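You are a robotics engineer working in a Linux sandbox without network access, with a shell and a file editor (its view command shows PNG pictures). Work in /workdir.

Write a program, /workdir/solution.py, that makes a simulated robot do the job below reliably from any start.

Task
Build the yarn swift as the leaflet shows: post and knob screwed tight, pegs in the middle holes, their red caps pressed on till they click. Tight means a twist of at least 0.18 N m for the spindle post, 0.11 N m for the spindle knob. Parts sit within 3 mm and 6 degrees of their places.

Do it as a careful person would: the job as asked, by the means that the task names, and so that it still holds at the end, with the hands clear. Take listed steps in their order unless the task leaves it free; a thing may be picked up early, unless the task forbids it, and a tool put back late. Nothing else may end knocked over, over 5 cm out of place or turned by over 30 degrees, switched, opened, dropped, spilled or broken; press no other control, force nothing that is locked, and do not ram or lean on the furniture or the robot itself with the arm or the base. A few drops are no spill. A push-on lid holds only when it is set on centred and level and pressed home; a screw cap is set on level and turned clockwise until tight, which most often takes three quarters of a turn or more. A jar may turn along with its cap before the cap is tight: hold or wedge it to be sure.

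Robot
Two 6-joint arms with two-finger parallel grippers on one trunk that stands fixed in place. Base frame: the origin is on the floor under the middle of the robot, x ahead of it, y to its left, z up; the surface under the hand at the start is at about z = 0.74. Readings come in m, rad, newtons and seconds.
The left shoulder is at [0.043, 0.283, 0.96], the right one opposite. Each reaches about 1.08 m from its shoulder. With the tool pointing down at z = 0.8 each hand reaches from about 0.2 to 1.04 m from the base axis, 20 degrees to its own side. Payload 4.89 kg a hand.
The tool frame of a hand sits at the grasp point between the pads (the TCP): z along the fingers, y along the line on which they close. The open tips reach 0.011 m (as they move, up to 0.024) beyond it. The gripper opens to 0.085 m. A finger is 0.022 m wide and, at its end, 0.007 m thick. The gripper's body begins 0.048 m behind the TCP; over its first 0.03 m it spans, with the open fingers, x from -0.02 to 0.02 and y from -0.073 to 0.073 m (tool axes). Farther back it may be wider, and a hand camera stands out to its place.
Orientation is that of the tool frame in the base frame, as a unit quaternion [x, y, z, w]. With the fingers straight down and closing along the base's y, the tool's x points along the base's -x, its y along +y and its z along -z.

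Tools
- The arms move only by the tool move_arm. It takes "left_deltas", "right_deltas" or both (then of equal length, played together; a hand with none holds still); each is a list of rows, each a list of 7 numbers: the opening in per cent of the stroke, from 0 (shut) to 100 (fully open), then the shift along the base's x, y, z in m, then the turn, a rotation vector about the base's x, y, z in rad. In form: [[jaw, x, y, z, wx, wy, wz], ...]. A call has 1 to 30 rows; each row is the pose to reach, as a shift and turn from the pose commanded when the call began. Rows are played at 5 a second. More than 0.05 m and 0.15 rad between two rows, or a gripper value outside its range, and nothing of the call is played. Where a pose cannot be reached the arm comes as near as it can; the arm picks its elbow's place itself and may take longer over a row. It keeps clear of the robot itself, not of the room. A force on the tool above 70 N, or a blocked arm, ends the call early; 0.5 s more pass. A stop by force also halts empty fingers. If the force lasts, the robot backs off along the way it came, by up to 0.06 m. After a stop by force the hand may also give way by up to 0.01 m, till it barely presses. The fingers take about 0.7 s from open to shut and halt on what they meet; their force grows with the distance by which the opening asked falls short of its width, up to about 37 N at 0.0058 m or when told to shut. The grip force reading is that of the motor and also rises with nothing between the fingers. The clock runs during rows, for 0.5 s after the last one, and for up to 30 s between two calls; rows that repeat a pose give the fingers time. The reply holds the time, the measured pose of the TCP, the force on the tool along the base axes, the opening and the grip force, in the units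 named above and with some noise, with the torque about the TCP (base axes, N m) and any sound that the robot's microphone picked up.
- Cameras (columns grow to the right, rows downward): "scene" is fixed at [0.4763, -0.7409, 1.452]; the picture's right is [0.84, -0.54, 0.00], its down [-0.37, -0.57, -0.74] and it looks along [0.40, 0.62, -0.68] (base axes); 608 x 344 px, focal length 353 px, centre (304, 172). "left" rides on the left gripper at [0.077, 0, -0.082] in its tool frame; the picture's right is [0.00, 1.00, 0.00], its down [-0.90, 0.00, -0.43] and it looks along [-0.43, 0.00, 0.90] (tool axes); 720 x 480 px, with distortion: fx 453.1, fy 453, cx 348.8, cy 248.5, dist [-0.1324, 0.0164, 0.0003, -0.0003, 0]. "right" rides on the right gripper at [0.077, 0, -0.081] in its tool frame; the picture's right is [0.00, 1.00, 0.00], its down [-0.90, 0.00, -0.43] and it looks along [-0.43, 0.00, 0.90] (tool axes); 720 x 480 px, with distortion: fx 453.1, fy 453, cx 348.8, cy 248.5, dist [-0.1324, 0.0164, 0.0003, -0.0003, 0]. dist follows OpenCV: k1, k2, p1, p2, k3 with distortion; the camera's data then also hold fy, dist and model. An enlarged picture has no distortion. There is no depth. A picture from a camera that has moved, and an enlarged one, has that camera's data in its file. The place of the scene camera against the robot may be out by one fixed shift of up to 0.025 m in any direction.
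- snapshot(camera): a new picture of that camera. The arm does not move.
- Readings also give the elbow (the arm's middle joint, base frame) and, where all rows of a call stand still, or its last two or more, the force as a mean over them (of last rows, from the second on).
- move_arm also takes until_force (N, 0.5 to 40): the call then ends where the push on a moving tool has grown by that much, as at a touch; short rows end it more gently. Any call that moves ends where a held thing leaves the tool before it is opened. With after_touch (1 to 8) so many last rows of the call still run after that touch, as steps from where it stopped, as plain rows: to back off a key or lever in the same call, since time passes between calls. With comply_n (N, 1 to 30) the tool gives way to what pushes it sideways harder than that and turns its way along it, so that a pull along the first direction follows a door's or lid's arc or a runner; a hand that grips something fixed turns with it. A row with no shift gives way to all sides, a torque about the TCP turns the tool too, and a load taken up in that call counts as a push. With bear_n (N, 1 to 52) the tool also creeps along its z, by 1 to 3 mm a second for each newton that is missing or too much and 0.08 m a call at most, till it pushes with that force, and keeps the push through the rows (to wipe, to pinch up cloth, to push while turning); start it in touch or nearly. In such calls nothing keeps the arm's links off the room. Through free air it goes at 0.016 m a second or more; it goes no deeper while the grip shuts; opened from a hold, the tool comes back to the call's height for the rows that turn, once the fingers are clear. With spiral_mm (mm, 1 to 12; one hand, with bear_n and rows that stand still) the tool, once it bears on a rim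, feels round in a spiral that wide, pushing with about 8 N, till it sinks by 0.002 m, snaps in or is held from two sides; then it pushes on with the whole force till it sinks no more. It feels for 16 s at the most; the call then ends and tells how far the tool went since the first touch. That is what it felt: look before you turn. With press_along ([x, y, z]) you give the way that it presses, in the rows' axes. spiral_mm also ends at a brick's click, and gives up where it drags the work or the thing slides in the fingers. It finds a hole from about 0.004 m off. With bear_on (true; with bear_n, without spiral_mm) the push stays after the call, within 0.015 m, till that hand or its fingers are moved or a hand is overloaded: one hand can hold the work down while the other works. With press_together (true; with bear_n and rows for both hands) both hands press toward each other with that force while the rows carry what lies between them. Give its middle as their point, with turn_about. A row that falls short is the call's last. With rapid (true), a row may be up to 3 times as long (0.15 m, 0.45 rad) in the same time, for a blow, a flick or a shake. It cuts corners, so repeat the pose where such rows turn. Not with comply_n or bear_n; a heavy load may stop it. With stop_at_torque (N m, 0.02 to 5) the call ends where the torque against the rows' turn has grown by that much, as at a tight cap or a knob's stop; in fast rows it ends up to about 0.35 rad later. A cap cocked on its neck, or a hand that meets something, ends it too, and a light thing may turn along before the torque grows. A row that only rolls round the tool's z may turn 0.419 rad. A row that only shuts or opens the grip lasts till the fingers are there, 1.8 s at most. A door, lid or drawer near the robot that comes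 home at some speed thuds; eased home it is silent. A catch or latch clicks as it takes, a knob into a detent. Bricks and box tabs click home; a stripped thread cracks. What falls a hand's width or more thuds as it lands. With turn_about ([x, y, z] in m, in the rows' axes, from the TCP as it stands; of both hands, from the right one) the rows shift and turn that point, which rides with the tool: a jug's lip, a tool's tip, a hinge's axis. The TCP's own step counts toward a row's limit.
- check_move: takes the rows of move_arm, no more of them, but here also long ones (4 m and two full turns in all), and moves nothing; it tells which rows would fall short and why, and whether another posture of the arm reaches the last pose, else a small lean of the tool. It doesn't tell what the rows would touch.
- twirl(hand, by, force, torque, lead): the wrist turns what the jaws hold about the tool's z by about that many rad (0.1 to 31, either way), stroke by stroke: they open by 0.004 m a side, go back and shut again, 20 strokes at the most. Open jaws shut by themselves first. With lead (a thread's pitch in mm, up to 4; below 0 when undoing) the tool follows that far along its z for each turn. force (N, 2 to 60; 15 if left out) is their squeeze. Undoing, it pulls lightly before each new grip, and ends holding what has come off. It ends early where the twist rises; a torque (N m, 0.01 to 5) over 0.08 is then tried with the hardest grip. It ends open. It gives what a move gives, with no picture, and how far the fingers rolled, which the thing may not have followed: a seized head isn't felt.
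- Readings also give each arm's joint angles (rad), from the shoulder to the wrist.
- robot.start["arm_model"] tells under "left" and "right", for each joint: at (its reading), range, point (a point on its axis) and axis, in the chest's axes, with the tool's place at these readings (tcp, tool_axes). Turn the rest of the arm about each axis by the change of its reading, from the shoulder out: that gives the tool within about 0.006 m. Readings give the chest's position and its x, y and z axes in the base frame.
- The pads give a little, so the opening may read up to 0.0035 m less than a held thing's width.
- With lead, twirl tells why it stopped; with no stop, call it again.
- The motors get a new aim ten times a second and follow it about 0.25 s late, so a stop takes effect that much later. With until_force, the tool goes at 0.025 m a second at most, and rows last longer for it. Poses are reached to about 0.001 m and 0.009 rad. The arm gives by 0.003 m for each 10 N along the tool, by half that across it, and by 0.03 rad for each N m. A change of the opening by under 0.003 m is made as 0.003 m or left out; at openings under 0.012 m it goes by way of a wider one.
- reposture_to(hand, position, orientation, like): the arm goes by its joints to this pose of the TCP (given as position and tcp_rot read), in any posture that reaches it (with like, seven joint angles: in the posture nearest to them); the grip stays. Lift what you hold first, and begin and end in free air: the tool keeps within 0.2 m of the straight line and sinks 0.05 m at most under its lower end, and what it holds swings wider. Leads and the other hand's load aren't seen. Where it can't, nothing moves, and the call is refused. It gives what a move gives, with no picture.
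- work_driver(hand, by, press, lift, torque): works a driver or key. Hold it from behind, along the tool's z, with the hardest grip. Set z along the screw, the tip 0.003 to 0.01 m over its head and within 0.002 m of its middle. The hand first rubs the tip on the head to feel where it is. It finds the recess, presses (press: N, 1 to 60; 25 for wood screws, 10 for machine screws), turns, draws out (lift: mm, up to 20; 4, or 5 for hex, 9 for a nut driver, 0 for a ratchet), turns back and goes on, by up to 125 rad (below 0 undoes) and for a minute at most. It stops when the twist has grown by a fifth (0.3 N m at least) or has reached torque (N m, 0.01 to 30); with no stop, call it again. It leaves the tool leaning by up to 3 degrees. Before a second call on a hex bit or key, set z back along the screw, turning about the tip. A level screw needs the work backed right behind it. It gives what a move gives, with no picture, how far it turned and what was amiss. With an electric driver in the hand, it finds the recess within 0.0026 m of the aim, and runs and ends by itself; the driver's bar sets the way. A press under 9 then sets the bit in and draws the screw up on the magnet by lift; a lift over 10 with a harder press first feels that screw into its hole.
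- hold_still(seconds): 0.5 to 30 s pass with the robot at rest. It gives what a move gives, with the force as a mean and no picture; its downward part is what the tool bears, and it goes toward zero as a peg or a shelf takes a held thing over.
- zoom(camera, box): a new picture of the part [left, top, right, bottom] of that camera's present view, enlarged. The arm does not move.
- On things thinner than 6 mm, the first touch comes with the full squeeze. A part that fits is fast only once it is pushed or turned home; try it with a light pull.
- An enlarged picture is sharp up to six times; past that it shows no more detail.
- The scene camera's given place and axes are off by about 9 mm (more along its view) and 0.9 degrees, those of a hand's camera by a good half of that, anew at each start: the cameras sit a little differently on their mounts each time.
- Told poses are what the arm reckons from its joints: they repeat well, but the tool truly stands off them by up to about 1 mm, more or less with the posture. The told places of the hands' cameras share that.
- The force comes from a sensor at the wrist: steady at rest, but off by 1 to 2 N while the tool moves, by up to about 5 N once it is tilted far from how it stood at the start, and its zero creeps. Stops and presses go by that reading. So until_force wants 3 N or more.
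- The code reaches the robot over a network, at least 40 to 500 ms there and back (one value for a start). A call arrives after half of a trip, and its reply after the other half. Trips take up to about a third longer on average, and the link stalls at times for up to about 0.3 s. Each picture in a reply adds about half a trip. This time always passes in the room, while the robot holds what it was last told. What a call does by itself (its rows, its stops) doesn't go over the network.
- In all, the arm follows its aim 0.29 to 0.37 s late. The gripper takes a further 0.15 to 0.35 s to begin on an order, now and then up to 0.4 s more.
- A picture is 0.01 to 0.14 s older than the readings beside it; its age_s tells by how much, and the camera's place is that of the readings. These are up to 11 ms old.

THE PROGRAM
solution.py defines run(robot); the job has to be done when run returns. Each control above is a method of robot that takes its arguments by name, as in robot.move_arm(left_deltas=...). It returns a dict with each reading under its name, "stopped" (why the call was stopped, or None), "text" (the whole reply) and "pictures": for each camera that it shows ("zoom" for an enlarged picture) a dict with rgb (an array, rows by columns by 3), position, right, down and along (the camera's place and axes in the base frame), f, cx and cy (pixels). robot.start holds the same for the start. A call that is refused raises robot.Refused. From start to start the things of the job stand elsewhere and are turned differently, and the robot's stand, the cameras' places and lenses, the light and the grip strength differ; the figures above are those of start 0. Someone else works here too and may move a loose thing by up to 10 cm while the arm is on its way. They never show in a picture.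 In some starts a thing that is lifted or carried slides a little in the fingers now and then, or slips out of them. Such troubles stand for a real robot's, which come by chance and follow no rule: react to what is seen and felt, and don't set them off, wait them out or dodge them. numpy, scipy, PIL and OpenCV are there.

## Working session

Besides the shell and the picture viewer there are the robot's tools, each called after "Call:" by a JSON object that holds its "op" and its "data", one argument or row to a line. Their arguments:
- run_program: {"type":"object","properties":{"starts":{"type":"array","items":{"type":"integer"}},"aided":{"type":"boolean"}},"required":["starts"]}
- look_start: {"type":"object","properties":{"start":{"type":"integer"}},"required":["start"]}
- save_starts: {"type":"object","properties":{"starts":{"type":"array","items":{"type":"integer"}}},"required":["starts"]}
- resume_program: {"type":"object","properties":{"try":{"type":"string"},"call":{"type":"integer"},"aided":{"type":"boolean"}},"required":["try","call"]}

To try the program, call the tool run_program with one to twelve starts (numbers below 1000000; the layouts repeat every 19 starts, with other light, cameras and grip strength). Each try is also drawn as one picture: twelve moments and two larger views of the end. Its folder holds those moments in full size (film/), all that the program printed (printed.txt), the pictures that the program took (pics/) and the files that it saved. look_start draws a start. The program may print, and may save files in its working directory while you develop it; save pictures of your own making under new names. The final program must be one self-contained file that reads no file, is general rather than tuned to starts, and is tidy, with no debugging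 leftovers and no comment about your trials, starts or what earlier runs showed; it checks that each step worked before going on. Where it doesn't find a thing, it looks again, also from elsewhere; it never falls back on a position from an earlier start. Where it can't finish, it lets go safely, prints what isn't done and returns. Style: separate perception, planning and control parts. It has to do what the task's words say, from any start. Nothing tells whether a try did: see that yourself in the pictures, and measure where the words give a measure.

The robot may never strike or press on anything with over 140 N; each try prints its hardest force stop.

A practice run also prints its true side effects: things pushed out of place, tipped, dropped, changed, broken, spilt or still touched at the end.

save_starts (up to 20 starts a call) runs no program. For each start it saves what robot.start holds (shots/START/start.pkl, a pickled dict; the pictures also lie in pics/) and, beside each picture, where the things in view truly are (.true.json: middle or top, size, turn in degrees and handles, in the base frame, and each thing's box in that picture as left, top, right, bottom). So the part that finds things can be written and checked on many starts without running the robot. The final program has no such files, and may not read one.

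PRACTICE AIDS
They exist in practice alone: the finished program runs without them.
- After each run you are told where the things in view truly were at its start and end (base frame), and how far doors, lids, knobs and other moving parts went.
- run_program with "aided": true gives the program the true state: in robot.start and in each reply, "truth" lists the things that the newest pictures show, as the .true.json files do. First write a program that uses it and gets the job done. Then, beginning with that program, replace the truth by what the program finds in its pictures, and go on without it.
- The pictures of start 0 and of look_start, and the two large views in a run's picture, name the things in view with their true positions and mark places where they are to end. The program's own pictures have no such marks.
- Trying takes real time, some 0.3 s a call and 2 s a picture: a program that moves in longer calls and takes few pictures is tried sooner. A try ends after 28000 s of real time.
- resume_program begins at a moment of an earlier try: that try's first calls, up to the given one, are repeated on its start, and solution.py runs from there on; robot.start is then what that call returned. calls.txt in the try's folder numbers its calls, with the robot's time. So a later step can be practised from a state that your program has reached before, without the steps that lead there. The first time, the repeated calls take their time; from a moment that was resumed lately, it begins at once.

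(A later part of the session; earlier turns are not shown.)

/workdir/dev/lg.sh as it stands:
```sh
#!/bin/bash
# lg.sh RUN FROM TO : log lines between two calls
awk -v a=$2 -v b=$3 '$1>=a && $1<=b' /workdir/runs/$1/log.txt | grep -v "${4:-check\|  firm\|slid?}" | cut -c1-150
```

View /tmp/a.png

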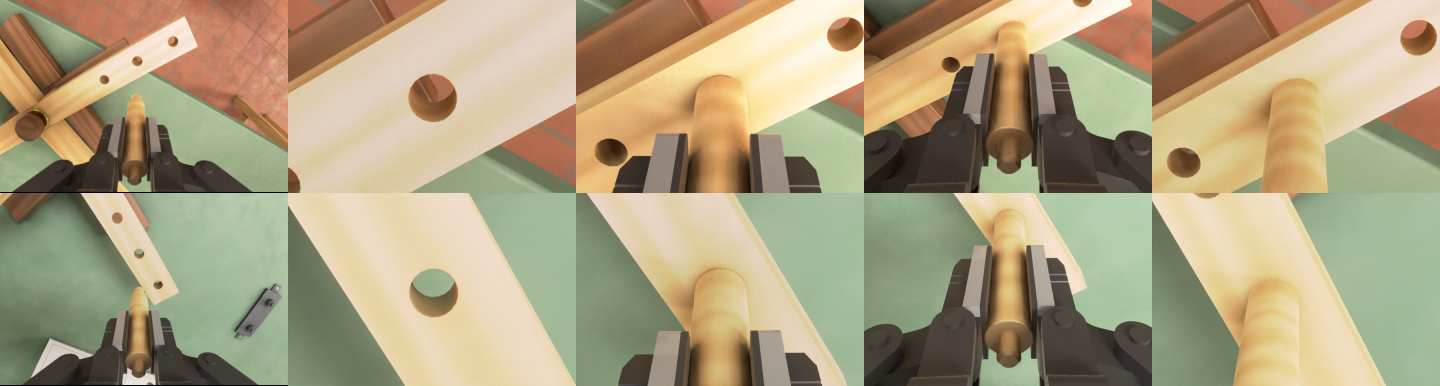

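```bash
cd /workdir && grep -n "def lower" -A28 runs/047_start10/solution.py | head -70; grep -n "def insert" -A25 runs/047_start10/solution.py; grep -n "^LOWERING" -A2 runs/047_start10/solution.py; grep -n "RELEASE_PLAY =" runs/047_start10/solution.py; dev/lg.sh 047_start10 455 530 "xxx"
```

```text
1839:    def lower(self, goal, start, end):
1840-        """Bring the load down from one height over a pose to another, or till it touches; tell the height reached."""
1841-        self.slide(shifted(goal @ self.grasp.tool, UP * start))
1842-        self.slide(shifted(goal @ self.grasp.tool, UP * end), 2 * MM, until_force=4)
1843-        note(" lowered", (self.load.frame - goal)[:3, 3] * 1000, self.force, self.torque)
1844-        return self.load.frame[2, 3] - goal[2, 3]
1845-
1846-    def resting_force(self):
1847-        reply = self.robot.hold_still(seconds=1.5)
1848-        self.read(reply)
1849-        return reply[self.side + "_mean force"][2]
1850-
1851:    def lower_softly(self, goal, start, end, highest):
1852-        """Lower the load onto something that gives way, then ease off till it only just rests; tell the height."""
1853-        idle = self.resting_force()
1854-        height = self.lower(goal, start, end)
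1855-        while height < highest and self.resting_force() > idle + 0.3:
1856-            self.slide(shifted(self.aim, UP * MM))
1857-            height = self.load.frame[2, 3] - goal[2, 3]
1858-            note(" eased", height * 1000)
1859-        return height
1860-
1861-    def feel_for_hole(self, goal):
1862-        """Circle with a light push till the load sinks; tell its height over a pose."""
1863-        self.play([self.aim] * 5, bear_n=8, spiral_mm=3)
1864-        note(" SPIRAL", (self.load.frame - goal)[:3, 3] * 1000, self.force, self.torque)
1865-        return self.load.frame[2, 3] - goal[2, 3]
1866-
1867-    def press_till_snap(self, most):
1868-        """Push down step by step, till a snap is heard or the force is too high or grows no more; tell if it snapped."""
1869-        idle, force = self.force[2], 0.0
1870-        while "snap" not in self.sounds and force < most and self.aim[2, 3] > self.tool[2, 3] - 0.03:
1871-            self.slide(shifted(self.aim, -UP * 2 * MM))
1872-            before, force = force, self.force[2] - idle
1873-            note(" press", self.tool[2, 3] * 1000, force)
1874-            if force < before + 0.8 and (before > 8 or self.tool[2, 3] < TABLE_Z + 0.17):
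1875-                break
1876-        return "snap" in self.sounds
1877-
1878-    # The grip
1879-
2175:    def insert(self, hand, move):
2176-        """Lower the load into its seat, looking again where it misses; give the pose that it has there."""
2177-        seat = move.seat
2178-        twin = pose(rotation=(inverse(self.scene.place_of(seat)) @ move.goal)[:3, :3])
2179-        end, found = LOWERING.get(seat.kind, (-3 * MM, 3 * MM))
2180-        for _ in range(3):
2181-            goal = self.bring(hand, seat, twin)
2182-            if seat.kind in ("peg", "cap"):
2183-                short = hand.lower_softly(goal, seat.entry + 5 * MM, end, found)
2184-            else:
2185-                short = hand.lower(goal, seat.entry + 5 * MM, end)
2186-                for _ in range(2):
2187-                    short = hand.feel_for_hole(goal) if short > found else short
2188-                if short < seat.entry:
2189-                    shift = (hand.load.frame - goal)[:3, 3] * (1, 1, 0)
2190-                    self.scene.move_swift(shifted(self.scene.base, shift), shifted(self.scene.rotor, shift))
2191-            if short < found:
2192-                return goal
2193-            hand.rise(seat.entry + 0.02 - short, 3 * MM)
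2194-        raise Trouble(f"the {seat.kind} does not go into its seat")
2195-
2196-    def screw_on(self, hand, seat):
2197-        """Screw down the gripped part that sits on its thread."""
2198-        try:
2199-            hand.screw(seat.entry - 3 * MM, TWISTS[seat.kind])
2200-        finally:
1971:LOWERING = {"post": (-3 * MM, 7.5 * MM), "knob": (-3 * MM, 7.5 * MM), "washer": (-3 * MM, 3 * MM),
1972-            "peg": (0.7 * MM, 8 * MM), "cap": (1.5 * MM, 5.5 * MM)}
1973-MOST_TROUBLES = 14
1229:RELEASE_PLAY = 9 * MM
455  lowered [ 0.26 -0.14  1.09] [0.  0.3 1.1] [-0.04  0.01  0.01]
457  eased 2.089
459  eased 3.089
461  eased 4.089
463  eased 5.089
465  eased 5.989
467  eased 6.889
469  eased 7.889
474 inspect peg [0.28 0.15 0.  ] 0.864 309
474 STATE 1012
474 PICK peg seat right 0.0 0.012 [ 0.85 -0.34  0.76] [-0.06  0.89  1.11  0.    0.   -0.06]
477 inspect peg [-0.51  0.09  0.  ] 0.983 301
479  down None [ 0.44 -0.42  0.4 ]
480  closed 14.8 [-0.1  0.   1. ]
483 in hand peg [ 0.1  -0.26  0.   -0.   -1.52 -0.35] 0.874 135
483    slid? [-0.02 -0.26  0.27 -0.   -0.5  -0.28] 0.863 139
483    firm
487 in hand peg [-0.03  0.04 -0.   -0.   -0.75 -0.39] 0.874 135
487    slid? [-0.41  0.05  0.88 -0.    5.68 -0.01] 0.906 139
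487    firm
488 swift False [-1.52 -0.96  0.  ] 0.002 0.717 269
488 swift True [1.41 0.8  0.  ] -0.018 0.724 457
489 seat peg [0.07 0.23 0.14] 1.0 59
493  lowered [ 0.05 -0.04  0.56] [ 0.4 -0.2  1.4] [0.02 0.05 0.01]
495  eased 1.56
497  eased 2.56
502 inspect peg [0.54 0.27 0.  ] 0.905 306
502 STATE 1059
502 PICK peg seat right 0.0 0.012 [ 0.8  -0.34  0.76] [-0.07  0.78  1.32  0.    0.   -0.07]
505 inspect peg [-0.09  0.08  0.  ] 0.983 302
507  down None [ 0.22 -0.12 -0.4 ]
508  closed 14.8 [-0.4 -0.3  1.2]
511 in hand peg [ 0.3  -0.28 -0.   -0.   -2.47 -0.27] 0.869 137
511    slid? [ 0.04 -0.27  0.58 -0.   -1.36 -0.22] 0.854 137
511    firm
514 in hand peg [ 0.13  0.    0.   -0.   -1.81 -0.41] 0.896 135
514    slid? [-0.25  0.01  0.84 -0.    3.46 -0.08] 0.906 139
514    firm
515 swift False [ 1.01 -0.73  0.  ] -0.002 0.561 351
515 swift True [-0.92  1.35  0.  ] 0.017 0.85 360
516 seat peg [ 0.18  0.09 -0.38] 1.0 61
520  lowered [ 0.61 -0.57  0.79] [ 0.1 -0.1  1.7] [0.01 0.02 0.  ]
522  eased 1.986
524  eased 3.086
529 inspect peg [ 0.81 -0.72  0.  ] 0.905 305
529 STATE 1100
529 PICK peg seat right 0.0 0.017 [ 0.75 -0.34  0.76] [-0.07  0.68  1.51  0.    0.   -0.07]
```

```bash
cd /workdir && sed -n 1,330p src/b_perception.py
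```

```text
# ======================================================================================
# Perception
# ======================================================================================

OFF_TABLE, TABLE, RED, BRASS, DARK_WOOD, LIGHT_WOOD, WHITE, GREY, OTHER = range(9)


class View:
    """One picture with its camera; mount corrects the camera's told place and axes."""

    def __init__(self, picture, mount=np.zeros(6), fingers=()):
        self.rgb = picture["rgb"]
        self.fingers = list(fingers)
        self.focal = np.array([picture["f"], picture.get("fy", picture["f"])])
        self.centre = np.array([picture["cx"], picture["cy"]])
        self.size = np.array(self.rgb.shape[1::-1])
        self.lens = np.zeros(5) if picture.get("dist") is None else np.array(picture["dist"])
        left, _, right = np.linalg.svd(np.column_stack([picture[k] for k in ("right", "down", "along")]))
        self.told = pose(picture["position"], left @ right)
        self.mount_on(mount)
        self._tensors, self._materials = {}, None

    def mount_on(self, mount):
        self.frame = self.told @ pose(mount[:3], Rotation.from_rotvec(mount[3:6]).as_matrix())
        self.eye = self.frame[:3, 3]

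    def project(self, points):
        local = to_local(self.frame, points)
        depth = np.maximum(local[..., 2], 0.01)
        x, y = np.clip(local[..., 0] / depth, -1.4, 1.4), np.clip(local[..., 1] / depth, -1.4, 1.4)
        k1, k2, p1, p2, k3 = self.lens
        r2 = x * x + y * y
        gain = 1 + r2 * (k1 + r2 * (k2 + r2 * k3))
        bent = np.stack([x * gain + 2 * p1 * x * y + p2 * (r2 + 2 * x * x),
                         y * gain + 2 * p2 * x * y + p1 * (r2 + 2 * y * y)], -1)
        return bent * self.focal + self.centre

    def pixels_per_metre(self, points):
        return self.focal[0] / np.maximum(to_local(self.frame, points)[..., 2], 0.01)

    def sees(self, points, solids=(), margin=-0.4 * MM, finger_margin=2 * MM):
        pixels = self.project(points)
        seen = ((pixels > 4) & (pixels < self.size - 5)).all(-1) & (to_local(self.frame, points)[..., 2] > 0.03)
        for solid, grown in [(s, finger_margin) for s in self.fingers] + [(s, margin) for s in solids]:
            seen[seen] = ~solid.hides(self.eye, points[seen], grown)
        return seen

    def colours(self, blur):
        """Redness, blueness and brightness, as logarithms: light and shade only shift them."""
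        logs = np.log(cv2.GaussianBlur(self.rgb.astype(np.float32), (0, 0), blur) + 8)
        return np.dstack([logs[..., 0] - logs[..., 1], logs[..., 2] - logs[..., 1], logs[..., 1]])

    def edge_strength(self, pixels, normals, blur=1.0):
        """How fast the colour changes along the normals, scaled to the height of a step."""
        blur = max(1.0, round(float(blur) * 2) / 2)
        if blur not in self._tensors:
            colours = self.colours(blur) * np.float32([2.0, 1.3, 0.6])
            dx, dy = (cv2.Sobel(colours, cv2.CV_32F, i, 1 - i) * (blur + 1) / 4 for i in (1, 0))
            self._tensors[blur] = np.dstack([(dx * dx).sum(2), (dx * dy).sum(2), (dy * dy).sum(2)])
        pixels = pixels.astype(np.float32)
        tensor = cv2.remap(self._tensors[blur], pixels[..., 0], pixels[..., 1], cv2.INTER_LINEAR)
        nx, ny = normals[:, :1], normals[:, 1:]
        across = tensor[..., 0] * nx * nx + 2 * tensor[..., 1] * nx * ny + tensor[..., 2] * ny * ny
        along = tensor[..., 0] + tensor[..., 2] - across
        return np.sqrt(np.maximum(across - along, 0))

    def materials(self):
        """Label each pixel by its colour against the table's; only the table top is labelled."""
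        if self._materials is None:
            colours = self.colours(0.8)
            green = (colours[..., 0] + colours[..., 1] < -0.22) & (colours[..., 1] < -0.05) & (colours[..., 0] < 0)
            labels = np.full(green.shape, OFF_TABLE, np.uint8)
            if green.mean() > 0.03:
                labels[:] = OTHER
                red, blue, light = np.moveaxis(colours - np.median(colours[green], 0), -1, 0)
                labels[(red > 0.11) & (light > -0.15)] = LIGHT_WOOD
                labels[(red > 0.1) & (red < 0.28) & (blue > 0.05) & (light <= -0.15)] = GREY
                labels[(red > 0.05) & (red < 0.26) & (blue > 0.13) & (light > 0.05)] = WHITE
                labels[(red > 0.33) & (red + blue > 0.2) & (light < 0.08)] = DARK_WOOD
                labels[(red > 0.25) & (blue < -0.45)] = BRASS
                labels[red > 0.68] = RED
                labels[(np.abs(red) < 0.1) & (np.abs(blue) < 0.12)] = TABLE
                labels[~convex_cover(labels == TABLE, 3000)] = OFF_TABLE
            self._materials = labels
        return self._materials


def convex_cover(mask, least_area):
    """The convex hull of all large patches of a mask."""
    opened = cv2.morphologyEx(mask.astype(np.uint8), cv2.MORPH_OPEN, np.ones((5, 5), np.uint8))
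    contours, _ = cv2.findContours(opened, cv2.RETR_EXTERNAL, cv2.CHAIN_APPROX_SIMPLE)
    large = [contour for contour in contours if cv2.contourArea(contour) > least_area]
    cover = np.zeros(mask.shape, np.uint8)
    if large:
        cv2.fillConvexPoly(cover, cv2.convexHull(np.concatenate(large)), 1)
    return cover > 0


# --------------------------------------------------------------------------------------
# Fitting a shape's edges to pictures
# --------------------------------------------------------------------------------------

def circle_samples(x, z, radius, spacing):
    angles = np.linspace(0, 2 * np.pi, int(np.clip(2 * np.pi * radius / spacing, 20, 64)), endpoint=False)
    outward = np.column_stack([np.cos(angles), np.sin(angles), np.zeros_like(angles)])
    return outward * radius + (x, 0, z), np.cross(UP, outward), outward


def line_samples(start, end, spacing):
    length = np.linalg.norm(end - start)
    count = int(np.ceil(length / spacing))
    shares = (np.arange(count) + 0.5) / count
    return start + shares[:, None] * (end - start), np.tile((end - start) / length, (count, 1))


def profile_samples(profile, eye, spacing):
    """The contour of a turned surface as it is seen from the eye."""
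    closed = np.vstack([[0, profile[0, 1]], profile, [0, profile[-1, 1]]])
    steps = np.diff(closed, axis=0)
    normals = np.column_stack([steps[:, 1], -steps[:, 0]])
    samples = []
    for i, (radius, z) in enumerate(profile):
        points, tangents, outward = circle_samples(0, z, radius, spacing)
        facing = [((eye - points) * (outward * n[0] + UP * n[1])).sum(1) > 0 for n in normals[i:i + 2]]
        samples.append((points[facing[0] != facing[1]], tangents[facing[0] != facing[1]]))
    for (r0, z0), (r1, z1), (out, up) in zip(profile, profile[1:], normals[1:]):
        cosine = (out * r0 + up * (z0 - eye[2])) / (out * np.hypot(*eye[:2]) + 1e-12)
        if abs(cosine) < 1 and z1 - z0 > 1.5 * MM:
            for side in (-1, 1):
                outward = heading(np.arctan2(eye[1], eye[0]) + side * np.arccos(cosine))
                samples.append(line_samples(outward * r0 + UP * z0, outward * r1 + UP * z1, spacing))
    return samples


def visible_edges(view, members, frame, obstacles):
    """Points on the visible edges of shapes that sit at fixed offsets from a frame.

    Gives the points in that frame, their pixels and the edges' normals in the picture.
    """
    own, points, tangents, owners = [], [], [], []
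    for shape, offset in members:
        eye = to_local(frame @ offset, view.eye)
        spacing = max(1.2 * MM, 2.5 * np.linalg.norm(eye) / view.focal[0])
        samples = [(-1, line_samples(start, end, 3 * spacing)) for start, end in shape.lines]
        samples += [(-1, circle_samples(*rim, spacing)) for rim in shape.rims]
        for i, profile in enumerate(shape.profiles):
            samples += [(len(own) + i, sample) for sample in profile_samples(profile, eye, spacing)]
        for owner, sample in samples:
            points.append(to_world(offset, sample[0]))
            tangents.append(sample[1] @ offset[:3, :3].T)
            owners.append(np.full(len(sample[0]), owner))
        own += [solid.placed(frame @ offset) for solid in shape.solids]
    points, tangents, owners = np.concatenate(points), np.concatenate(tangents), np.concatenate(owners)
    seen = view.sees(to_world(frame, points), obstacles)
    for i, solid in enumerate(own):
        seen &= (owners == i) | ~solid.hides(view.eye, to_world(frame, points), -0.3 * MM)
    points, tangents = points[seen], tangents[seen]
    pixels = view.project(to_world(frame, points))
    along = view.project(to_world(frame, points + tangents * MM)) - pixels
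    normals = along[:, ::-1] * (1, -1) / (np.linalg.norm(along, axis=1, keepdims=True) + 1e-9)
    return points, pixels, normals


EDGE_FLOOR = 0.07


def match_edges(view, pixels, normals, reach):
    """The offset in pixels of the best edge along each normal, and whether there is one."""
    steps = np.linspace(-1, 1, int(np.clip(4 * reach.max(), 9, 61)))
    offsets = reach[:, None] * steps
    strength = view.edge_strength(pixels[:, None] + normals[:, None] * offsets[..., None], normals,
                                  np.median(reach) / 8)
    peaks = (strength[:, 1:-1] >= strength[:, :-2]) & (strength[:, 1:-1] >= strength[:, 2:])
    merit = peaks * np.minimum(strength[:, 1:-1], 0.6) * np.exp(-0.7 * steps[1:-1] ** 2)
    rows, best = np.arange(len(pixels)), merit.argmax(1) + 1
    before, at, after = (strength[rows, best + k] for k in (-1, 0, 1))
    fraction = 0.5 * (before - after) / np.minimum(before - 2 * at + after, -1e-9)
    found = (merit.max(1) > 0) & (at > EDGE_FLOOR)
    return reach * (steps[best] + np.clip(fraction, -1, 1) * (steps[1] - steps[0])), found


@dataclass
class Fit:
    frame: np.ndarray
    support: float      # share of the visible edges that the pictures confirm
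    count: int

    def beats(self, other, margin):
        """Tell whether this fit is better than another, and not just because less of it is in view."""
        return (self.support > other.support + margin
                and self.count * (self.support - 0.3) > other.count * (other.support - 0.3))


def search_shift(views, members, frame, obstacles, directions, reach, grid=25):
    """Shift a frame within a plane to where the pictures show its edges best; also give the score."""
    steps = np.linspace(-reach, reach, grid)
    shifts = np.array(list(itertools.product(steps, steps))) @ directions
    total, count = np.zeros(len(shifts)), 1
    for view in views:
        points, _, normals = visible_edges(view, members, frame, obstacles)
        if len(points):
            thin = slice(None, None, len(points) // 250 + 1)
            world = to_world(frame, points[thin])
            blur = np.median(view.pixels_per_metre(world)) * (steps[1] - steps[0]) * 0.6
            strength = view.edge_strength(view.project(world[:, None] + shifts), normals[thin], blur)
            total, count = total + np.minimum(strength, 0.35).sum(0), count + len(world)
    return shifted(frame, shifts[total.argmax()]), total.max() / count


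def fit_shape(views, members, frame, spread, obstacles=(), axes=np.eye(3), search=0.0, reach=3 * MM):
    """Fit the pose of shapes to the edges in pictures.

    spread tells how unsure the pose is: three shifts and three turns, along the given axes.
    """
    spread, prior = np.array(spread, float), frame
    free = spread > 0
    if search:
        plane = axes.T[np.argsort(-spread[:3], kind="stable")[:2]]
        frame, _ = search_shift(views, members, frame, obstacles, plane, search)
    basis = np.kron(np.eye(2), axes)[:, free]
    support, count = 0.0, 0
    for reach in (reach, reach * 0.7, reach * 0.5, 1.0 * MM, 0.7 * MM, 0.7 * MM):
        rows, errors, sizes, count = [], [], [], 0
        for view in views:
            points, pixels, normals = visible_edges(view, members, frame, obstacles)
            if len(points) < 3:
                continue
            world = to_world(frame, points)
            scale = view.pixels_per_metre(world)
            offsets, found = match_edges(view, pixels, normals, np.maximum(reach * scale, 2.0))
            slope = np.column_stack([((view.project(world + step) - pixels) * normals).sum(1) / 1e-4
                                     for step in np.eye(3) * 1e-4])
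            rows.append(np.hstack([slope, np.cross(world - frame[:3, 3], slope)])[found] @ basis)
            errors.append(offsets[found])
            sizes.append(np.maximum(0.25 * reach * scale, 0.5)[found])
            count += len(points)
        if sum(map(len, errors)) < 8:
            return Fit(frame, 0.0, count)
        rows, errors, sizes = np.concatenate(rows), np.concatenate(errors), np.concatenate(sizes)
        moved = change_between(prior, frame) @ basis
        stiffness = np.diag(spread[free] ** -2.0)
        step = np.zeros(free.sum())
        for _ in range(5):
            weights = min(1, 20 / len(errors)) / (sizes ** 2 + (errors - rows @ step) ** 2)
            weighted = rows.T * weights
            step = np.linalg.solve(weighted @ rows + stiffness, weighted @ errors - stiffness @ moved)
        frame = changed(frame, basis @ step)
        support = float((np.abs(errors - rows @ step) < 2.2 * sizes).sum() / count)
    return Fit(frame, support, count)


def fit_likeliest(views, members, guesses, directions, reach, spread, obstacles=(), axes=np.eye(3)):
    """Shift each guess to where it fits the pictures best, refine the likeliest and give the best fit."""
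    scored = [search_shift(views, members, guess, obstacles, directions, reach) for guess in guesses]
    likeliest = sorted(scored, key=lambda pair: -pair[1])[:4]
    return max((fit_shape(views, members, frame, spread, obstacles, axes, reach=reach / 3) for frame, _ in likeliest),
               key=lambda fit: fit.support)


def alone(kind):
    return [(SHAPES[kind], np.eye(4))]


ON_TABLE = (5 * MM, 5 * MM, 0, 0, 0, 0.1)
PROPPED = (5 * MM, 5 * MM, 5 * MM, 0.05, 0.05, 0.1)
LEVEL = np.eye(3)[:2]


# --------------------------------------------------------------------------------------
# Searching the table
# --------------------------------------------------------------------------------------

class TopView:
    """The materials on a level plane over the table, pooled from several views."""
    CELL = 2.5 * MM

    def __init__(self, views, obstacles=(), z=TABLE_Z + 0.016, xs=(0.45, 1.35), ys=(-0.85, 0.9)):
        grid = np.meshgrid(np.arange(*xs, self.CELL), np.arange(*ys, self.CELL), [z], indexing="ij")
        self.points = np.stack(grid, -1)[:, :, 0]
        votes = np.zeros(self.points.shape[:2] + (OTHER + 1,), np.float32)
        for view in views:
            seen = view.sees(self.points, obstacles, 3 * MM, 6 * MM)
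            pixels = np.rint(view.project(self.points[seen])).astype(int)
            rays = self.points[seen] - view.eye
            steepness = (rays[:, 2] / np.linalg.norm(rays, axis=1)) ** 4
            votes[(*np.nonzero(seen), view.materials()[pixels[:, 1], pixels[:, 0]])] += steepness
        self.seen = votes.sum(2) > 0
        self.shares = votes / np.maximum(votes.sum(2, keepdims=True), 1e-6)

    def erase(self, solids, margin):
        """Take known things out of the further search."""
        for solid in solids:
            level = self.points.copy()
            level[..., 2] = np.minimum(level[..., 2], solid.frame[2, 3])
            self.shares[solid.distance(level) < margin] = 0

    def best_place(self, materials, length, width, ring=8 * MM):
        """Where a patch of this size fills best and its surround least: score, x, y and yaw.

        Without a width the patch is a disc as wide as length.
        """
        filled = self.shares[..., list(materials)].sum(2)
        count = int(np.hypot(length, width or 0) / 2 / self.CELL + ring / self.CELL) + 2
        x, y = np.mgrid[-count:count + 1, -count:count + 1] * self.CELL
        best = (-1.0, 0.0, 0.0, 0.0)
        for yaw in np.arange(0, np.pi, width / length / 2) if width else [0.0]:
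            along, across = x * np.cos(yaw) + y * np.sin(yaw), y * np.cos(yaw) - x * np.sin(yaw)
            out = np.maximum(abs(along) - length / 2, abs(across) - width / 2) if width else np.hypot(x, y) - length / 2
            inside, around = out < 0, (out > 3 * MM) & (out < 3 * MM + ring)
            kernel = inside / inside.sum() - around / around.sum()
            score = cv2.filter2D(filled, -1, kernel.astype(np.float32), borderType=cv2.BORDER_CONSTANT)
            cell = np.unravel_index(score.argmax(), score.shape)
            best = max(best, (float(score[cell]), *self.points[cell][:2], yaw))
        return best


def find_table_edge(views):
    """The x of the table's front edge."""
    top = TopView(views, z=TABLE_Z, ys=(-0.4, 0.4))
    return float(top.points[np.argmax(top.shares[..., TABLE].mean(1) > 0.4), 0, 0])


def find_leaflet(views):
    """The leaflet as a slab that leans back from its lower edge, or None."""
    top = TopView(views, z=TABLE_Z, xs=(0.8, 1.3), ys=(-0.65, 0.65))
    covered = (top.seen & (top.shares[..., TABLE] < 0.5)).astype(np.uint8)
    broad = cv2.morphologyEx(covered, cv2.MORPH_OPEN, cv2.getStructuringElement(cv2.MORPH_ELLIPSE, (31, 31)))
    paper = convex_cover(covered & cv2.dilate(broad, np.ones((9, 9), np.uint8)), 2000)
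```

```bash
cd /workdir && sed -n 330,710p src/b_perception.py; cat dev/sv.py dev/st.py
```

```text
    paper = convex_cover(covered & cv2.dilate(broad, np.ones((9, 9), np.uint8)), 2000)
    if not paper.any():
        return None
    contour = cv2.findContours(paper.astype(np.uint8), cv2.RETR_EXTERNAL, cv2.CHAIN_APPROX_NONE)[0][0]
    corners = cv2.approxPolyDP(contour, 4, True)[:, 0]
    corners = top.points[corners[:, 1], corners[:, 0]]
    sides = [(a, b) for a, b in zip(corners, np.roll(corners, 1, 0)) if abs(a[1] - b[1]) > max(abs(a[0] - b[0]), 0.15)]
    if not sides:
        return None
    a, b = min(sides, key=lambda side: side[0][0] + side[1][0])
    half = np.linalg.norm(b - a) / 2 + 0.015
    yaw = wrap(np.arctan2(b[1] - a[1], b[0] - a[0]) - np.pi / 2, np.pi)
    return box((0, -half, -0.15), (0.2, half, 0.32)).placed(pose((a + b) / 2, turn(UP, yaw) @ turn((0, 1, 0), 0.4)))


def find_washers(views):
    """Rough poses of the two washers on their holder."""
    top = TopView(views)
    frames = []
    for _ in range(2):
        score, x, y, _ = top.best_place([BRASS], 0.028, None)
        if score > 0.2:
            frames.append(upright(x, y, TABLE_Z + HOLDER_SEAT))
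            top.erase([cylinder(0.03, 0, 0.01).placed(frames[-1])], 0)
    return frames


def notch_evidence(views, kind, frame, obstacles):
    """How strongly edges run across the top of a bar where an open notch would have them."""
    _, width, height, notch = BARS[kind]
    marks = Shape([], [(np.array([x, -width / 3, height]), np.array([x, width / 3, height]))
                       for x in (-notch / 2, notch / 2)])
    strengths = [0.0]
    for view in views:
        points, pixels, normals = visible_edges(view, [(marks, np.eye(4))], frame, obstacles)
        if len(points) >= 4:
            across = pixels[:, None] + normals[:, None] * np.arange(-2, 2.1, 0.5)[:, None]
            strengths.append(view.edge_strength(across, normals).max(1).mean())
    return max(strengths)


def resting_poses(kind, x, y, yaw):
    """The ways in which a part can rest on the table at a place, the usual one first; yaw is where a long one points."""
    if kind in BARS:
        rolls = (0, np.pi / 2, -np.pi / 2, np.pi) + (2.62, -2.62) * (kind == "lower base")
        return [resting(kind, x, y, yaw, roll=roll) for roll in rolls]
    if kind == "peg":
        return [resting(kind, x, y, yaw + turned + off, np.pi / 2) for off in (0, -0.08, 0.08) for turned in (0, np.pi)]
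    poses = [upright(x, y)]
    if kind in ("knob", "cap"):
        poses.append(resting(kind, x, y, pitch=np.pi))
    pitches = {"washer": (), "cap": (np.pi / 4, np.pi / 2, 1.94, 2.48)}.get(kind, (np.pi / 2,))
    return poses + [resting(kind, x, y, angle, pitch) for pitch in pitches for angle in np.arange(36) * np.pi / 18]


def propped_poses(kind, x, y, yaw):
    """The ways in which a part can lean or lie on other things at a place."""
    flat, leaning = resting_poses(kind, x, y, yaw)[:4 if kind in BARS else 2 if kind == "peg" else 1], []
    if kind in BARS:
        leaning = [resting(kind, x, y, yaw, side * pitch, roll * np.pi / 2)
                   for side in (-1, 1) for pitch in (0.07, 0.14, 0.22, 0.32) for roll in range(4)]
        leaning += [resting(kind, x, y, yaw, roll=roll) for roll in (0.3, 0.6, -0.3, -0.6)]
    elif kind == "peg":
        leaning = [resting(kind, x, y, yaw + turned, np.pi / 2 + side * pitch)
                   for turned in (0, np.pi) for pitch in (0.16, 0.23, 0.32, 0.45) for side in (-1, 1)]
    return leaning + [shifted(frame, UP * height) for frame in flat for height in (HOLDER_SIZE[2], RACK_SIZE[2])]


def fit_resting(views, kind, x, y, yaw, obstacles):
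    """Fit a part near a place to pictures from several sides, trying less usual poses while it fits poorly.

    A cap is too round to tell its attitude from afar.
    """
    poses = resting_poses(kind, x, y, yaw)
    fit = fit_likeliest(views, alone(kind), poses[:1], LEVEL, 0.012, ON_TABLE, obstacles)
    for guesses, spread, enough, gain in ((poses[1:], ON_TABLE, 0.5 if kind == "cap" else 0.75, 0.03),
                                          (propped_poses(kind, x, y, yaw), PROPPED, 0.6, 0.13)):
        if guesses and fit.support < enough:
            other = fit_likeliest(views, alone(kind), guesses, LEVEL, 0.018 if kind in BARS else 0.012, spread, obstacles)
            note("  other pose", kind, fit.support, fit.count, other.support, other.count, other.frame[:3, 3], other.frame[2, :3])
            fit = other if other.beats(fit, gain) else fit
    note(" found?", kind, fit.frame[:3, 3], fit.frame[2, :3], fit.support, fit.count)
    return fit


def find_bars(top, views, kinds, obstacles):
    """Find those of a pair of bars that are named in kinds: a dict of their poses."""
    if not kinds:
        return {}
    frames = []
    for _ in kinds:
        score, x, y, yaw = top.best_place(MATERIALS[kinds[0]], *BARS[kinds[0]][:2])
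        if score > 0.3:
            frames.append(fit_shape(views, alone(kinds[0]), upright(x, y, yaw=yaw), ON_TABLE, obstacles, reach=8 * MM).frame)
            top.erase(Part(kinds[0], frames[-1]).solids(), 7 * MM)
    frames.sort(key=lambda frame: -notch_evidence(views, kinds[0], frame, obstacles))
    if len(frames) < len(kinds):
        return {}
    return {kind: fit_resting(views, kind, *frame[:2, 3], yaw_of(frame), obstacles).frame
            for kind, frame in zip(kinds, frames)}


def find_rack(views, obstacles):
    """The pose of the peg rack, or None."""
    top = TopView(views, obstacles)
    score, x, y, yaw = top.best_place([GREY], *RACK_SIZE[:2])
    if score < 0.15:
        return None
    members = alone("rack") + [(SHAPES["peg"], seat) for seat in rack_seats(np.eye(4))]
    return fit_shape(views, members, upright(x, y, yaw=yaw), (0.02, 0.01, 0, 0, 0, 0.1), obstacles, search=0.025, reach=5 * MM).frame


PALE = [LIGHT_WOOD, WHITE, GREY, OTHER]
MATERIALS = {"lower base": [DARK_WOOD], "upper base": [DARK_WOOD], "lower arm": PALE[:2], "upper arm": PALE[:2],
             "cap": [RED], "washer": [BRASS], "knob": [DARK_WOOD], "spacer": [WHITE], "peg": PALE, "post": PALE}
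# The length and width of the patch by which a small part shows from above; no width stands for a disc.
PATCHES = {"cap": (0.024, None), "washer": (0.028, None), "knob": (0.031, None), "spacer": (0.036, None),
           "peg": (0.085, 0.016), "post": (0.036, None)}


def find_small(top, views, kind, obstacles):
    """The pose of one more small part of this kind on the table, or None."""
    for _ in range(3):
        score, x, y, yaw = top.best_place(MATERIALS[kind], *PATCHES[kind])
        if score < 0.2:
            break
        note(" small", kind, score)
        fit = fit_resting(views, kind, x, y, yaw, obstacles)
        if (fit.support > 0.5 and fit.count > 120) if kind == "peg" else (fit.support > 0.4 and fit.count > 30):
            top.erase(Part(kind, fit.frame).solids(), 7 * MM)
            return fit.frame
        top.erase([cylinder(0.015, 0, 0.01).placed(upright(x, y))], 6 * MM)
    return None


# --------------------------------------------------------------------------------------
# Keeping the scene up to date
# --------------------------------------------------------------------------------------

def find_fixtures(scene, views, washers):
    """Enter the table, the leaflet, the washers on their holder and the pegs in their rack."""
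    scene.table_edge, scene.leaflet = find_table_edge(views), find_leaflet(views)
    scene.holder_seats = washers
    for part, frame in zip(scene.all_of("washer"), washers):
        part.settle(frame)
    scene.one("holder").settle(upright(*(washers[0] + washers[1])[:2, 3] / 2), "fixed")
    rack = scene.one("rack")
    rack.settle(find_rack(views, scene.solids()), "fixed")
    for part, frame in zip(scene.all_of("peg"), [] if rack.frame is None else rack_seats(rack.frame)):
        part.settle(frame)


def shows(scene, views, kind, frame, without):
    """Fit a part near a pose; give the pose found, or None where the pictures speak against it."""
    fit = fit_shape(views, alone(kind), frame, ON_TABLE, scene.solids(without))
    note("  check", kind, (fit.frame - frame)[:3, 3] * 1000, fit.support, fit.count)
    if fit.count < 20:
        return frame
    return fit.frame if fit.support > 0.4 else None


def surely_shows(scene, views, kind, frame):
    """Tell whether both the edges and the colour in the pictures put a part at a pose."""
    solids = scene.solids()
    fit = fit_shape(views, alone(kind), frame, ON_TABLE, solids)
    body = max(SHAPES[kind].solids, key=lambda solid: solid.half.prod())
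    points = to_world(frame @ body.frame, [body.half * (0.6 * heading(angle) + 0.4 * UP) for angle in range(6)])
    labels = [view.materials()[y, x] for view in views
              for x, y in np.rint(view.project(points[view.sees(points, solids)])).astype(int)]
    note("  there?", kind, fit.support, fit.count, np.isin(labels, MATERIALS[kind]).sum(), len(labels))
    return fit.support > 0.45 and np.isin(labels, MATERIALS[kind]).sum() > 0.5 * len(labels)


def find_on_table(scene, views):
    known = scene.solids()
    top = TopView(views, known)
    top.erase([scene.leaflet] if scene.leaflet else [], 0.035)
    top.erase(scene.one("holder").solids(), 5 * MM)
    for kinds in (list(BARS)[:2], list(BARS)[2:]):
        lost = [kind for kind in kinds if scene.one(kind).state == "lost"]
        for kind, frame in find_bars(top, views, lost, known).items():
            scene.one(kind).settle(frame)
    for kind in PATCHES:
        for part in scene.all_of(kind):
            if part.state == "lost":
                part.settle(find_small(top, views, kind, known))


def find_lost(scene, views):
    """Look for lost parts in their rack or on their holder, all over the table, and in their seats."""
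    for part in scene.in_state("lost"):
        for frame in scene.stores(part.kind):
            if part.state == "lost" and surely_shows(scene, views, part.kind, frame):
                part.settle(frame)
    if scene.in_state("lost"):
        find_on_table(scene, views)
    for part in scene.in_state("lost") if scene.built(False) else ():
        for seat in scene.open_seats():
            if (part.state == "lost" and seat.kind == part.kind and seat.part is None
                    and surely_shows(scene, views, part.kind, scene.place_of(seat))):
                scene.fill(seat, part)


def members_of(seats):
    return [(SHAPES[seat.kind], seat.place) for seat in seats]


def fit_cross(views, seats, frame, spread, obstacles):
    """Fit the swift's foot or its arms near a pose; where that fits poorly, try all other turns too."""
    fit = fit_shape(views, members_of(seats), frame, spread, obstacles, reach=4 * MM)
    if fit.support > 0.7 or fit.count < 100:
        return fit
    period = np.pi if len(seats) == 1 else np.pi / 2
    guesses = [frame @ upright(0, 0, 0, yaw) for yaw in np.arange(-period / 2, period / 2, 0.04)]
    scores = [search_shift(views, members_of(seats[:2]), guess, obstacles, LEVEL, 4 * MM, 5)[1] for guess in guesses]
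    turned = fit_shape(views, members_of(seats), guesses[np.argmax(scores)], spread, obstacles, reach=6 * MM)
    return turned if turned.support > fit.support + 0.03 else fit


def refit_swift(scene, views, load=()):
    """Follow turns and small shifts of the swift's foot and arms; tell whether the pictures agree with it."""
    agrees = True
    for turns in (False, True):
        seats = scene.built(turns)
        if not seats:
            scene.move_swift(scene.base, scene.base)
            continue
        frame = scene.rotor if turns else scene.base
        others = scene.solids([seat.part for seat in seats]) + list(load)
        fit = fit_cross(views, seats, frame, (MM, MM, 0, 0, 0, 0.1) if turns else ON_TABLE, others)
        note("swift", turns, (fit.frame - frame)[:3, 3] * 1000, wrap(yaw_of(fit.frame) - yaw_of(frame)), fit.support, fit.count)
        if fit.support < 0.4 or fit.count < 100:
            agrees &= fit.count < 100
        elif turns:
            scene.move_swift(scene.base, fit.frame)
        else:
            scene.move_swift(fit.frame, shifted(scene.rotor, (fit.frame - frame)[:3, 3]))
    return agrees


def find_swift(scene, views):
    """Find the swift again after it was shoved."""
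    seats = scene.built(False)
    if len(seats) == 1:
        scene.vacate(seats[0])
        return
    others = scene.solids(scene.in_state("built"))
    _, x, y, yaw = TopView(views, others).best_place([DARK_WOOD], BASE_LENGTH, BASE_WIDTH)
    guesses = [scene.base, upright(x, y, yaw=yaw_of(scene.base) + wrap(yaw - yaw_of(scene.base), np.pi / 2))]
    base = fit_likeliest(views, members_of(seats[:2]), guesses, LEVEL, 0.015, ON_TABLE, others).frame
    scene.move_swift(base, base @ inverse(scene.base) @ scene.rotor)
    refit_swift(scene, views)


def update_scene(scene, views):
    """Bring the scene up to date from wide pictures of the whole table."""
    if scene.built(False) and not refit_swift(scene, views):
        find_swift(scene, views)
    on_axis = [seat for seat in scene.seats if seat.part is not None and seat.kind not in ("peg", "cap")]
    on_arms = [seat for seat in scene.seats if seat.part is not None and seat.kind in ("peg", "cap")]
    for seat in on_arms or on_axis[-1:]:
        if shows(scene, views, seat.kind, seat.part.frame, [seat.part]) is None:
            scene.vacate(seat)
    for part in scene.in_state("loose"):
        frame = shows(scene, views, part.kind, part.frame, [part])
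        if frame is None or flat_distance(frame, part.frame) > 2 * MM:
            part.settle(frame)
    find_lost(scene, views)


def locate_part(scene, views, part):
    """The pose of a part from close by, or None where it is not there; one on the table may prove to be toppled."""
    others = scene.solids([part])
    fit = fit_shape(views, alone(part.kind), part.frame, ON_TABLE, others, search=6 * MM, reach=2 * MM)
    note("inspect", part.kind, (fit.frame - part.frame)[:3, 3] * 1000, fit.support, fit.count)
    on_table = SHAPES[part.kind].bottom(part.frame) < TABLE_Z + 2 * MM
    if part.state == "loose" and on_table and fit.support < (0.9 if part.kind == "cap" else 0.75 if part.kind in BARS else 0.6):
        axis = long_axis(part.kind, part.frame)
        x, y, _ = to_world(part.frame, body_middle(part.kind))
        guesses = resting_poses(part.kind, x, y, np.arctan2(axis[1], axis[0]))
        guesses += [shifted(fit.frame, axis * step) for step in np.arange(-7, 8) * 0.015 if part.kind in BARS]
        other = fit_likeliest(views, alone(part.kind), guesses, LEVEL, 8 * MM, ON_TABLE, others)
        note("  or", other.frame[2, :3], other.support, other.count)
        fit = other if other.support > 0.6 and other.beats(fit, 0.08) else fit
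    return fit.frame if fit.support > 0.45 else None


def locate_load(views, part, tool, pads, obstacles=()):
    """The pose of a held part, which may have slid down or swung between the pads; None where it is not seen.

    One picture tells little of a small part's distance, so that is left alone while the part sits firm.
    """
    axes, long = tool[:3, :3], part.kind in BARS or part.kind in ("peg", "post")
    spread = (2 * MM, MM, 0, 0, 0.005 * long, 0.01)
    firm = fit_shape(views, alone(part.kind), part.frame, spread, obstacles, axes, reach=2 * MM)
    note("in hand", part.kind, change_between(part.frame, firm.frame) @ np.kron(np.eye(2), axes) * 1000, firm.support, firm.count)
    aside = abs(to_local(tool, firm.frame[:3, 3])[0] - to_local(tool, part.frame[:3, 3])[0])
    if firm.support > (0.9 if long else 0.7) and aside < 1.3 * MM:
        return firm.frame
    swings = np.arange(-0.6, 0.61, 0.05) if part.kind in BARS else np.arange(-0.2, 0.21, 0.1) * (part.kind != "cap")
    guesses = [pose(pads, turn(axes[:, 1], swing)) @ shifted(part.frame, -pads - 5 * MM * UP) for swing in swings]
    directions = np.array([UP, axes[:, 0] * (0.3 if long else 0.05)])
    spread = ((2 if long else 0.4) * MM, MM, 5 * MM, 0, 0.1 * (part.kind != "cap"), 0.01)
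    slid = fit_likeliest(views, alone(part.kind), guesses, directions, 0.01, spread, obstacles, axes)
    note("   slid?", change_between(part.frame, slid.frame) @ np.kron(np.eye(2), axes) * 1000, slid.support, slid.count)
    risen = to_world(slid.frame, to_local(part.frame, pads))[2] - pads[2] > 1.5 * MM
    best = slid if slid.support > firm.support + (0.25 if risen else 0.08 if long else -0.03) else firm
    note("   SLID" if best is slid else "   firm")
    return best.frame if best.support > 0.5 else None


def mouth_of(scene, seat):
    """The point at which a part first meets the swift."""
    return scene.place_of(seat)[:3, 3] + UP * (0 if seat.kind == "peg" else seat.entry - 5 * MM)


def locate_seat(scene, view, seat, load):
    """The pose that a part has to take, from a close picture of what it goes onto; None where that has gone."""
    place, spread = scene.place_of(seat), (2 * MM, 2 * MM, 0, 0, 0, 0)
    if seat.kind in ("upper base", "post"):
        target = scene.one("lower base")
    elif seat.kind == "peg":
        arms = [scene.one("lower arm"), scene.one("upper arm")]
        target = min(arms, key=lambda arm: abs(to_local(arm.frame, place[:3, 3])[1]))
        spread = (2 * MM, 2 * MM, MM, 0, 0, 0.01)
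    elif seat.kind == "cap":
        target = min(scene.all_of("peg"), key=lambda peg: flat_distance(peg.frame, place))
        spread = (3 * MM, 3 * MM, MM, 0.02, 0.02, 0)
    else:
        target = scene.one("post")
    members = [(STUD if seat.kind == "post" else SHAPES[target.kind], inverse(place) @ target.frame)]
    fit = fit_shape([view], members, place, spread, scene.solids([target]) + load, search=3 * MM, reach=1.5 * MM)
    note("seat", seat.kind, (fit.frame - place)[:3, 3] * 1000, fit.support, fit.count)
    if fit.count < 15 and seat.kind not in ("peg", "cap"):
        return place
    return pose(fit.frame[:3, 3], place[:3, :3]) if fit.support > 0.4 else None


# --------------------------------------------------------------------------------------
# Calibrating a hand's camera
# --------------------------------------------------------------------------------------

def calibrate(views, washers, mount):
    """Find how a camera truly sits on its hand, from several views of the two washers.

    Gives the mount, the washers' poses and the share of their edges that agree with both.
    """
    values = np.concatenate([mount, *[frame[:3, 3] for frame in washers]])
    expected = np.concatenate([np.zeros(6), values[6:]])
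    spread = np.array([6 * MM] * 3 + [0.01] * 3 + [0.02, 0.02, 0.001] * 2)
    support = 0.0
    for search, tolerance in ((28 * MM, 0.5 * MM), (8 * MM, 0.3 * MM), (3 * MM, 0.2 * MM), (MM, 0.1 * MM)):
        matches, count = [], 1
        pair = [(SHAPES["washer"], pose(position)) for position in values[6:].reshape(2, 3)]
        for view, i in itertools.product(views, (0, 1)):
            view.mount_on(values)
            frame = search_shift([view], pair, np.eye(4), (), LEVEL, search)[0] @ pair[i][1]
            fit = fit_shape([view], alone("washer"), frame, (0.02, 0.02, 0.01, 0, 0, 0), search=search / 5)
            points, pixels, normals = visible_edges(view, alone("washer"), fit.frame, ())
            count += len(points)
            if fit.support > 0.4 and len(points) > 30:
                scale = view.pixels_per_metre(to_world(fit.frame, points))
                offsets, found = match_edges(view, pixels, normals, np.maximum(0.7 * MM * scale, 2.0))
                edges = pixels + normals * offsets[:, None]
                matches.append((view, i, points[found], edges[found], normals[found], scale[found]))

        def errors(values):
            rows = []
            for view, i, points, edges, normals, scale in matches:
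                view.mount_on(values)
                pixels = view.project(points + values[6 + 3 * i:9 + 3 * i])
                rows.append(((edges - pixels) * normals).sum(1) / scale / tolerance)
            return np.concatenate(rows + [(values - expected) / spread])

        values = least_squares(errors, values, loss="soft_l1", x_scale=spread).x
        support = float((np.abs(errors(values)[:-12]) * tolerance < 0.5 * MM).sum() / count)
    return values[:6], [pose(values[6:9]), pose(values[9:12])], support
# offline survey views
exec(open('/workdir/dev/st.py').read())
from at import pics
_st=pickle.load(open('/workdir/shots/0/start.pkl','rb'))
def _cam(side):
    v=View(_st['pictures'][side]); t=pose(_st[side+'_position'],Rotation.from_quat(_st[side+'_tcp_rot']).as_matrix()); return inverse(t)@v.told
def states(run): return sorted(int(f.split('_')[-1][:-2]) for f in glob.glob(f'/workdir/runs/{run}/state_*.z'))
def zoom_side(run,c):
    l=[x for x in open(f'/workdir/runs/{run}/log.txt') if ' PICK ' in x and int(x.split()[0])<=c]
    return 'left' if l and ' left ' in l[-1] else 'right'
def views(run,a,b,w=None,width=.085):
    w=w or state(run,states(run)[0]); out=[]
    calls={int(l.split()[0]):l for l in open(f'/workdir/runs/{run}/calls.txt') if l[0].isdigit()}
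    for c,f in pics(run,a,b):
        name=f.split('/')[-1]; side='left' if 'left' in name else 'right' if 'right' in name else zoom_side(run,c)
        p=load_pic(f); v=View(p,w.hands[side].mount); 
        if p.get('dist') is not None:
            tool=v.told@inverse(_cam(side)); v.fingers=[s.placed(tool) for s in finger_solids(width)]
        v.call=c; out.append(v)
    return out
PAL=np.array([[0,0,0],[40,110,60],[255,0,0],[255,220,0],[120,60,20],[240,190,110],[255,255,255],[130,130,150],[255,0,255]])
def topimg(top,path='/tmp/a.png',k=2):
    im=(top.shares@PAL).astype(np.uint8)[::-1,::-1]; cv2.imwrite(path,cv2.resize(im[...,::-1],None,fx=k,fy=k,interpolation=cv2.INTER_NEAREST))
# offline: load a saved state with a stub robot
exec(open('/workdir/dev/dbg.py').read())
exec(open('/workdir/exp/note.py').read())
def note(*a): print(*a)
class Stub:
    Refused=Exception
    def __init__(s):
        s.start=pickle.load(open('/workdir/shots/0/start.pkl','rb'))
def state(run,call):
    return load_state(Stub(),base64.b64encode(open(f'/workdir/runs/{run}/state_{call}.z','rb').read()))
```

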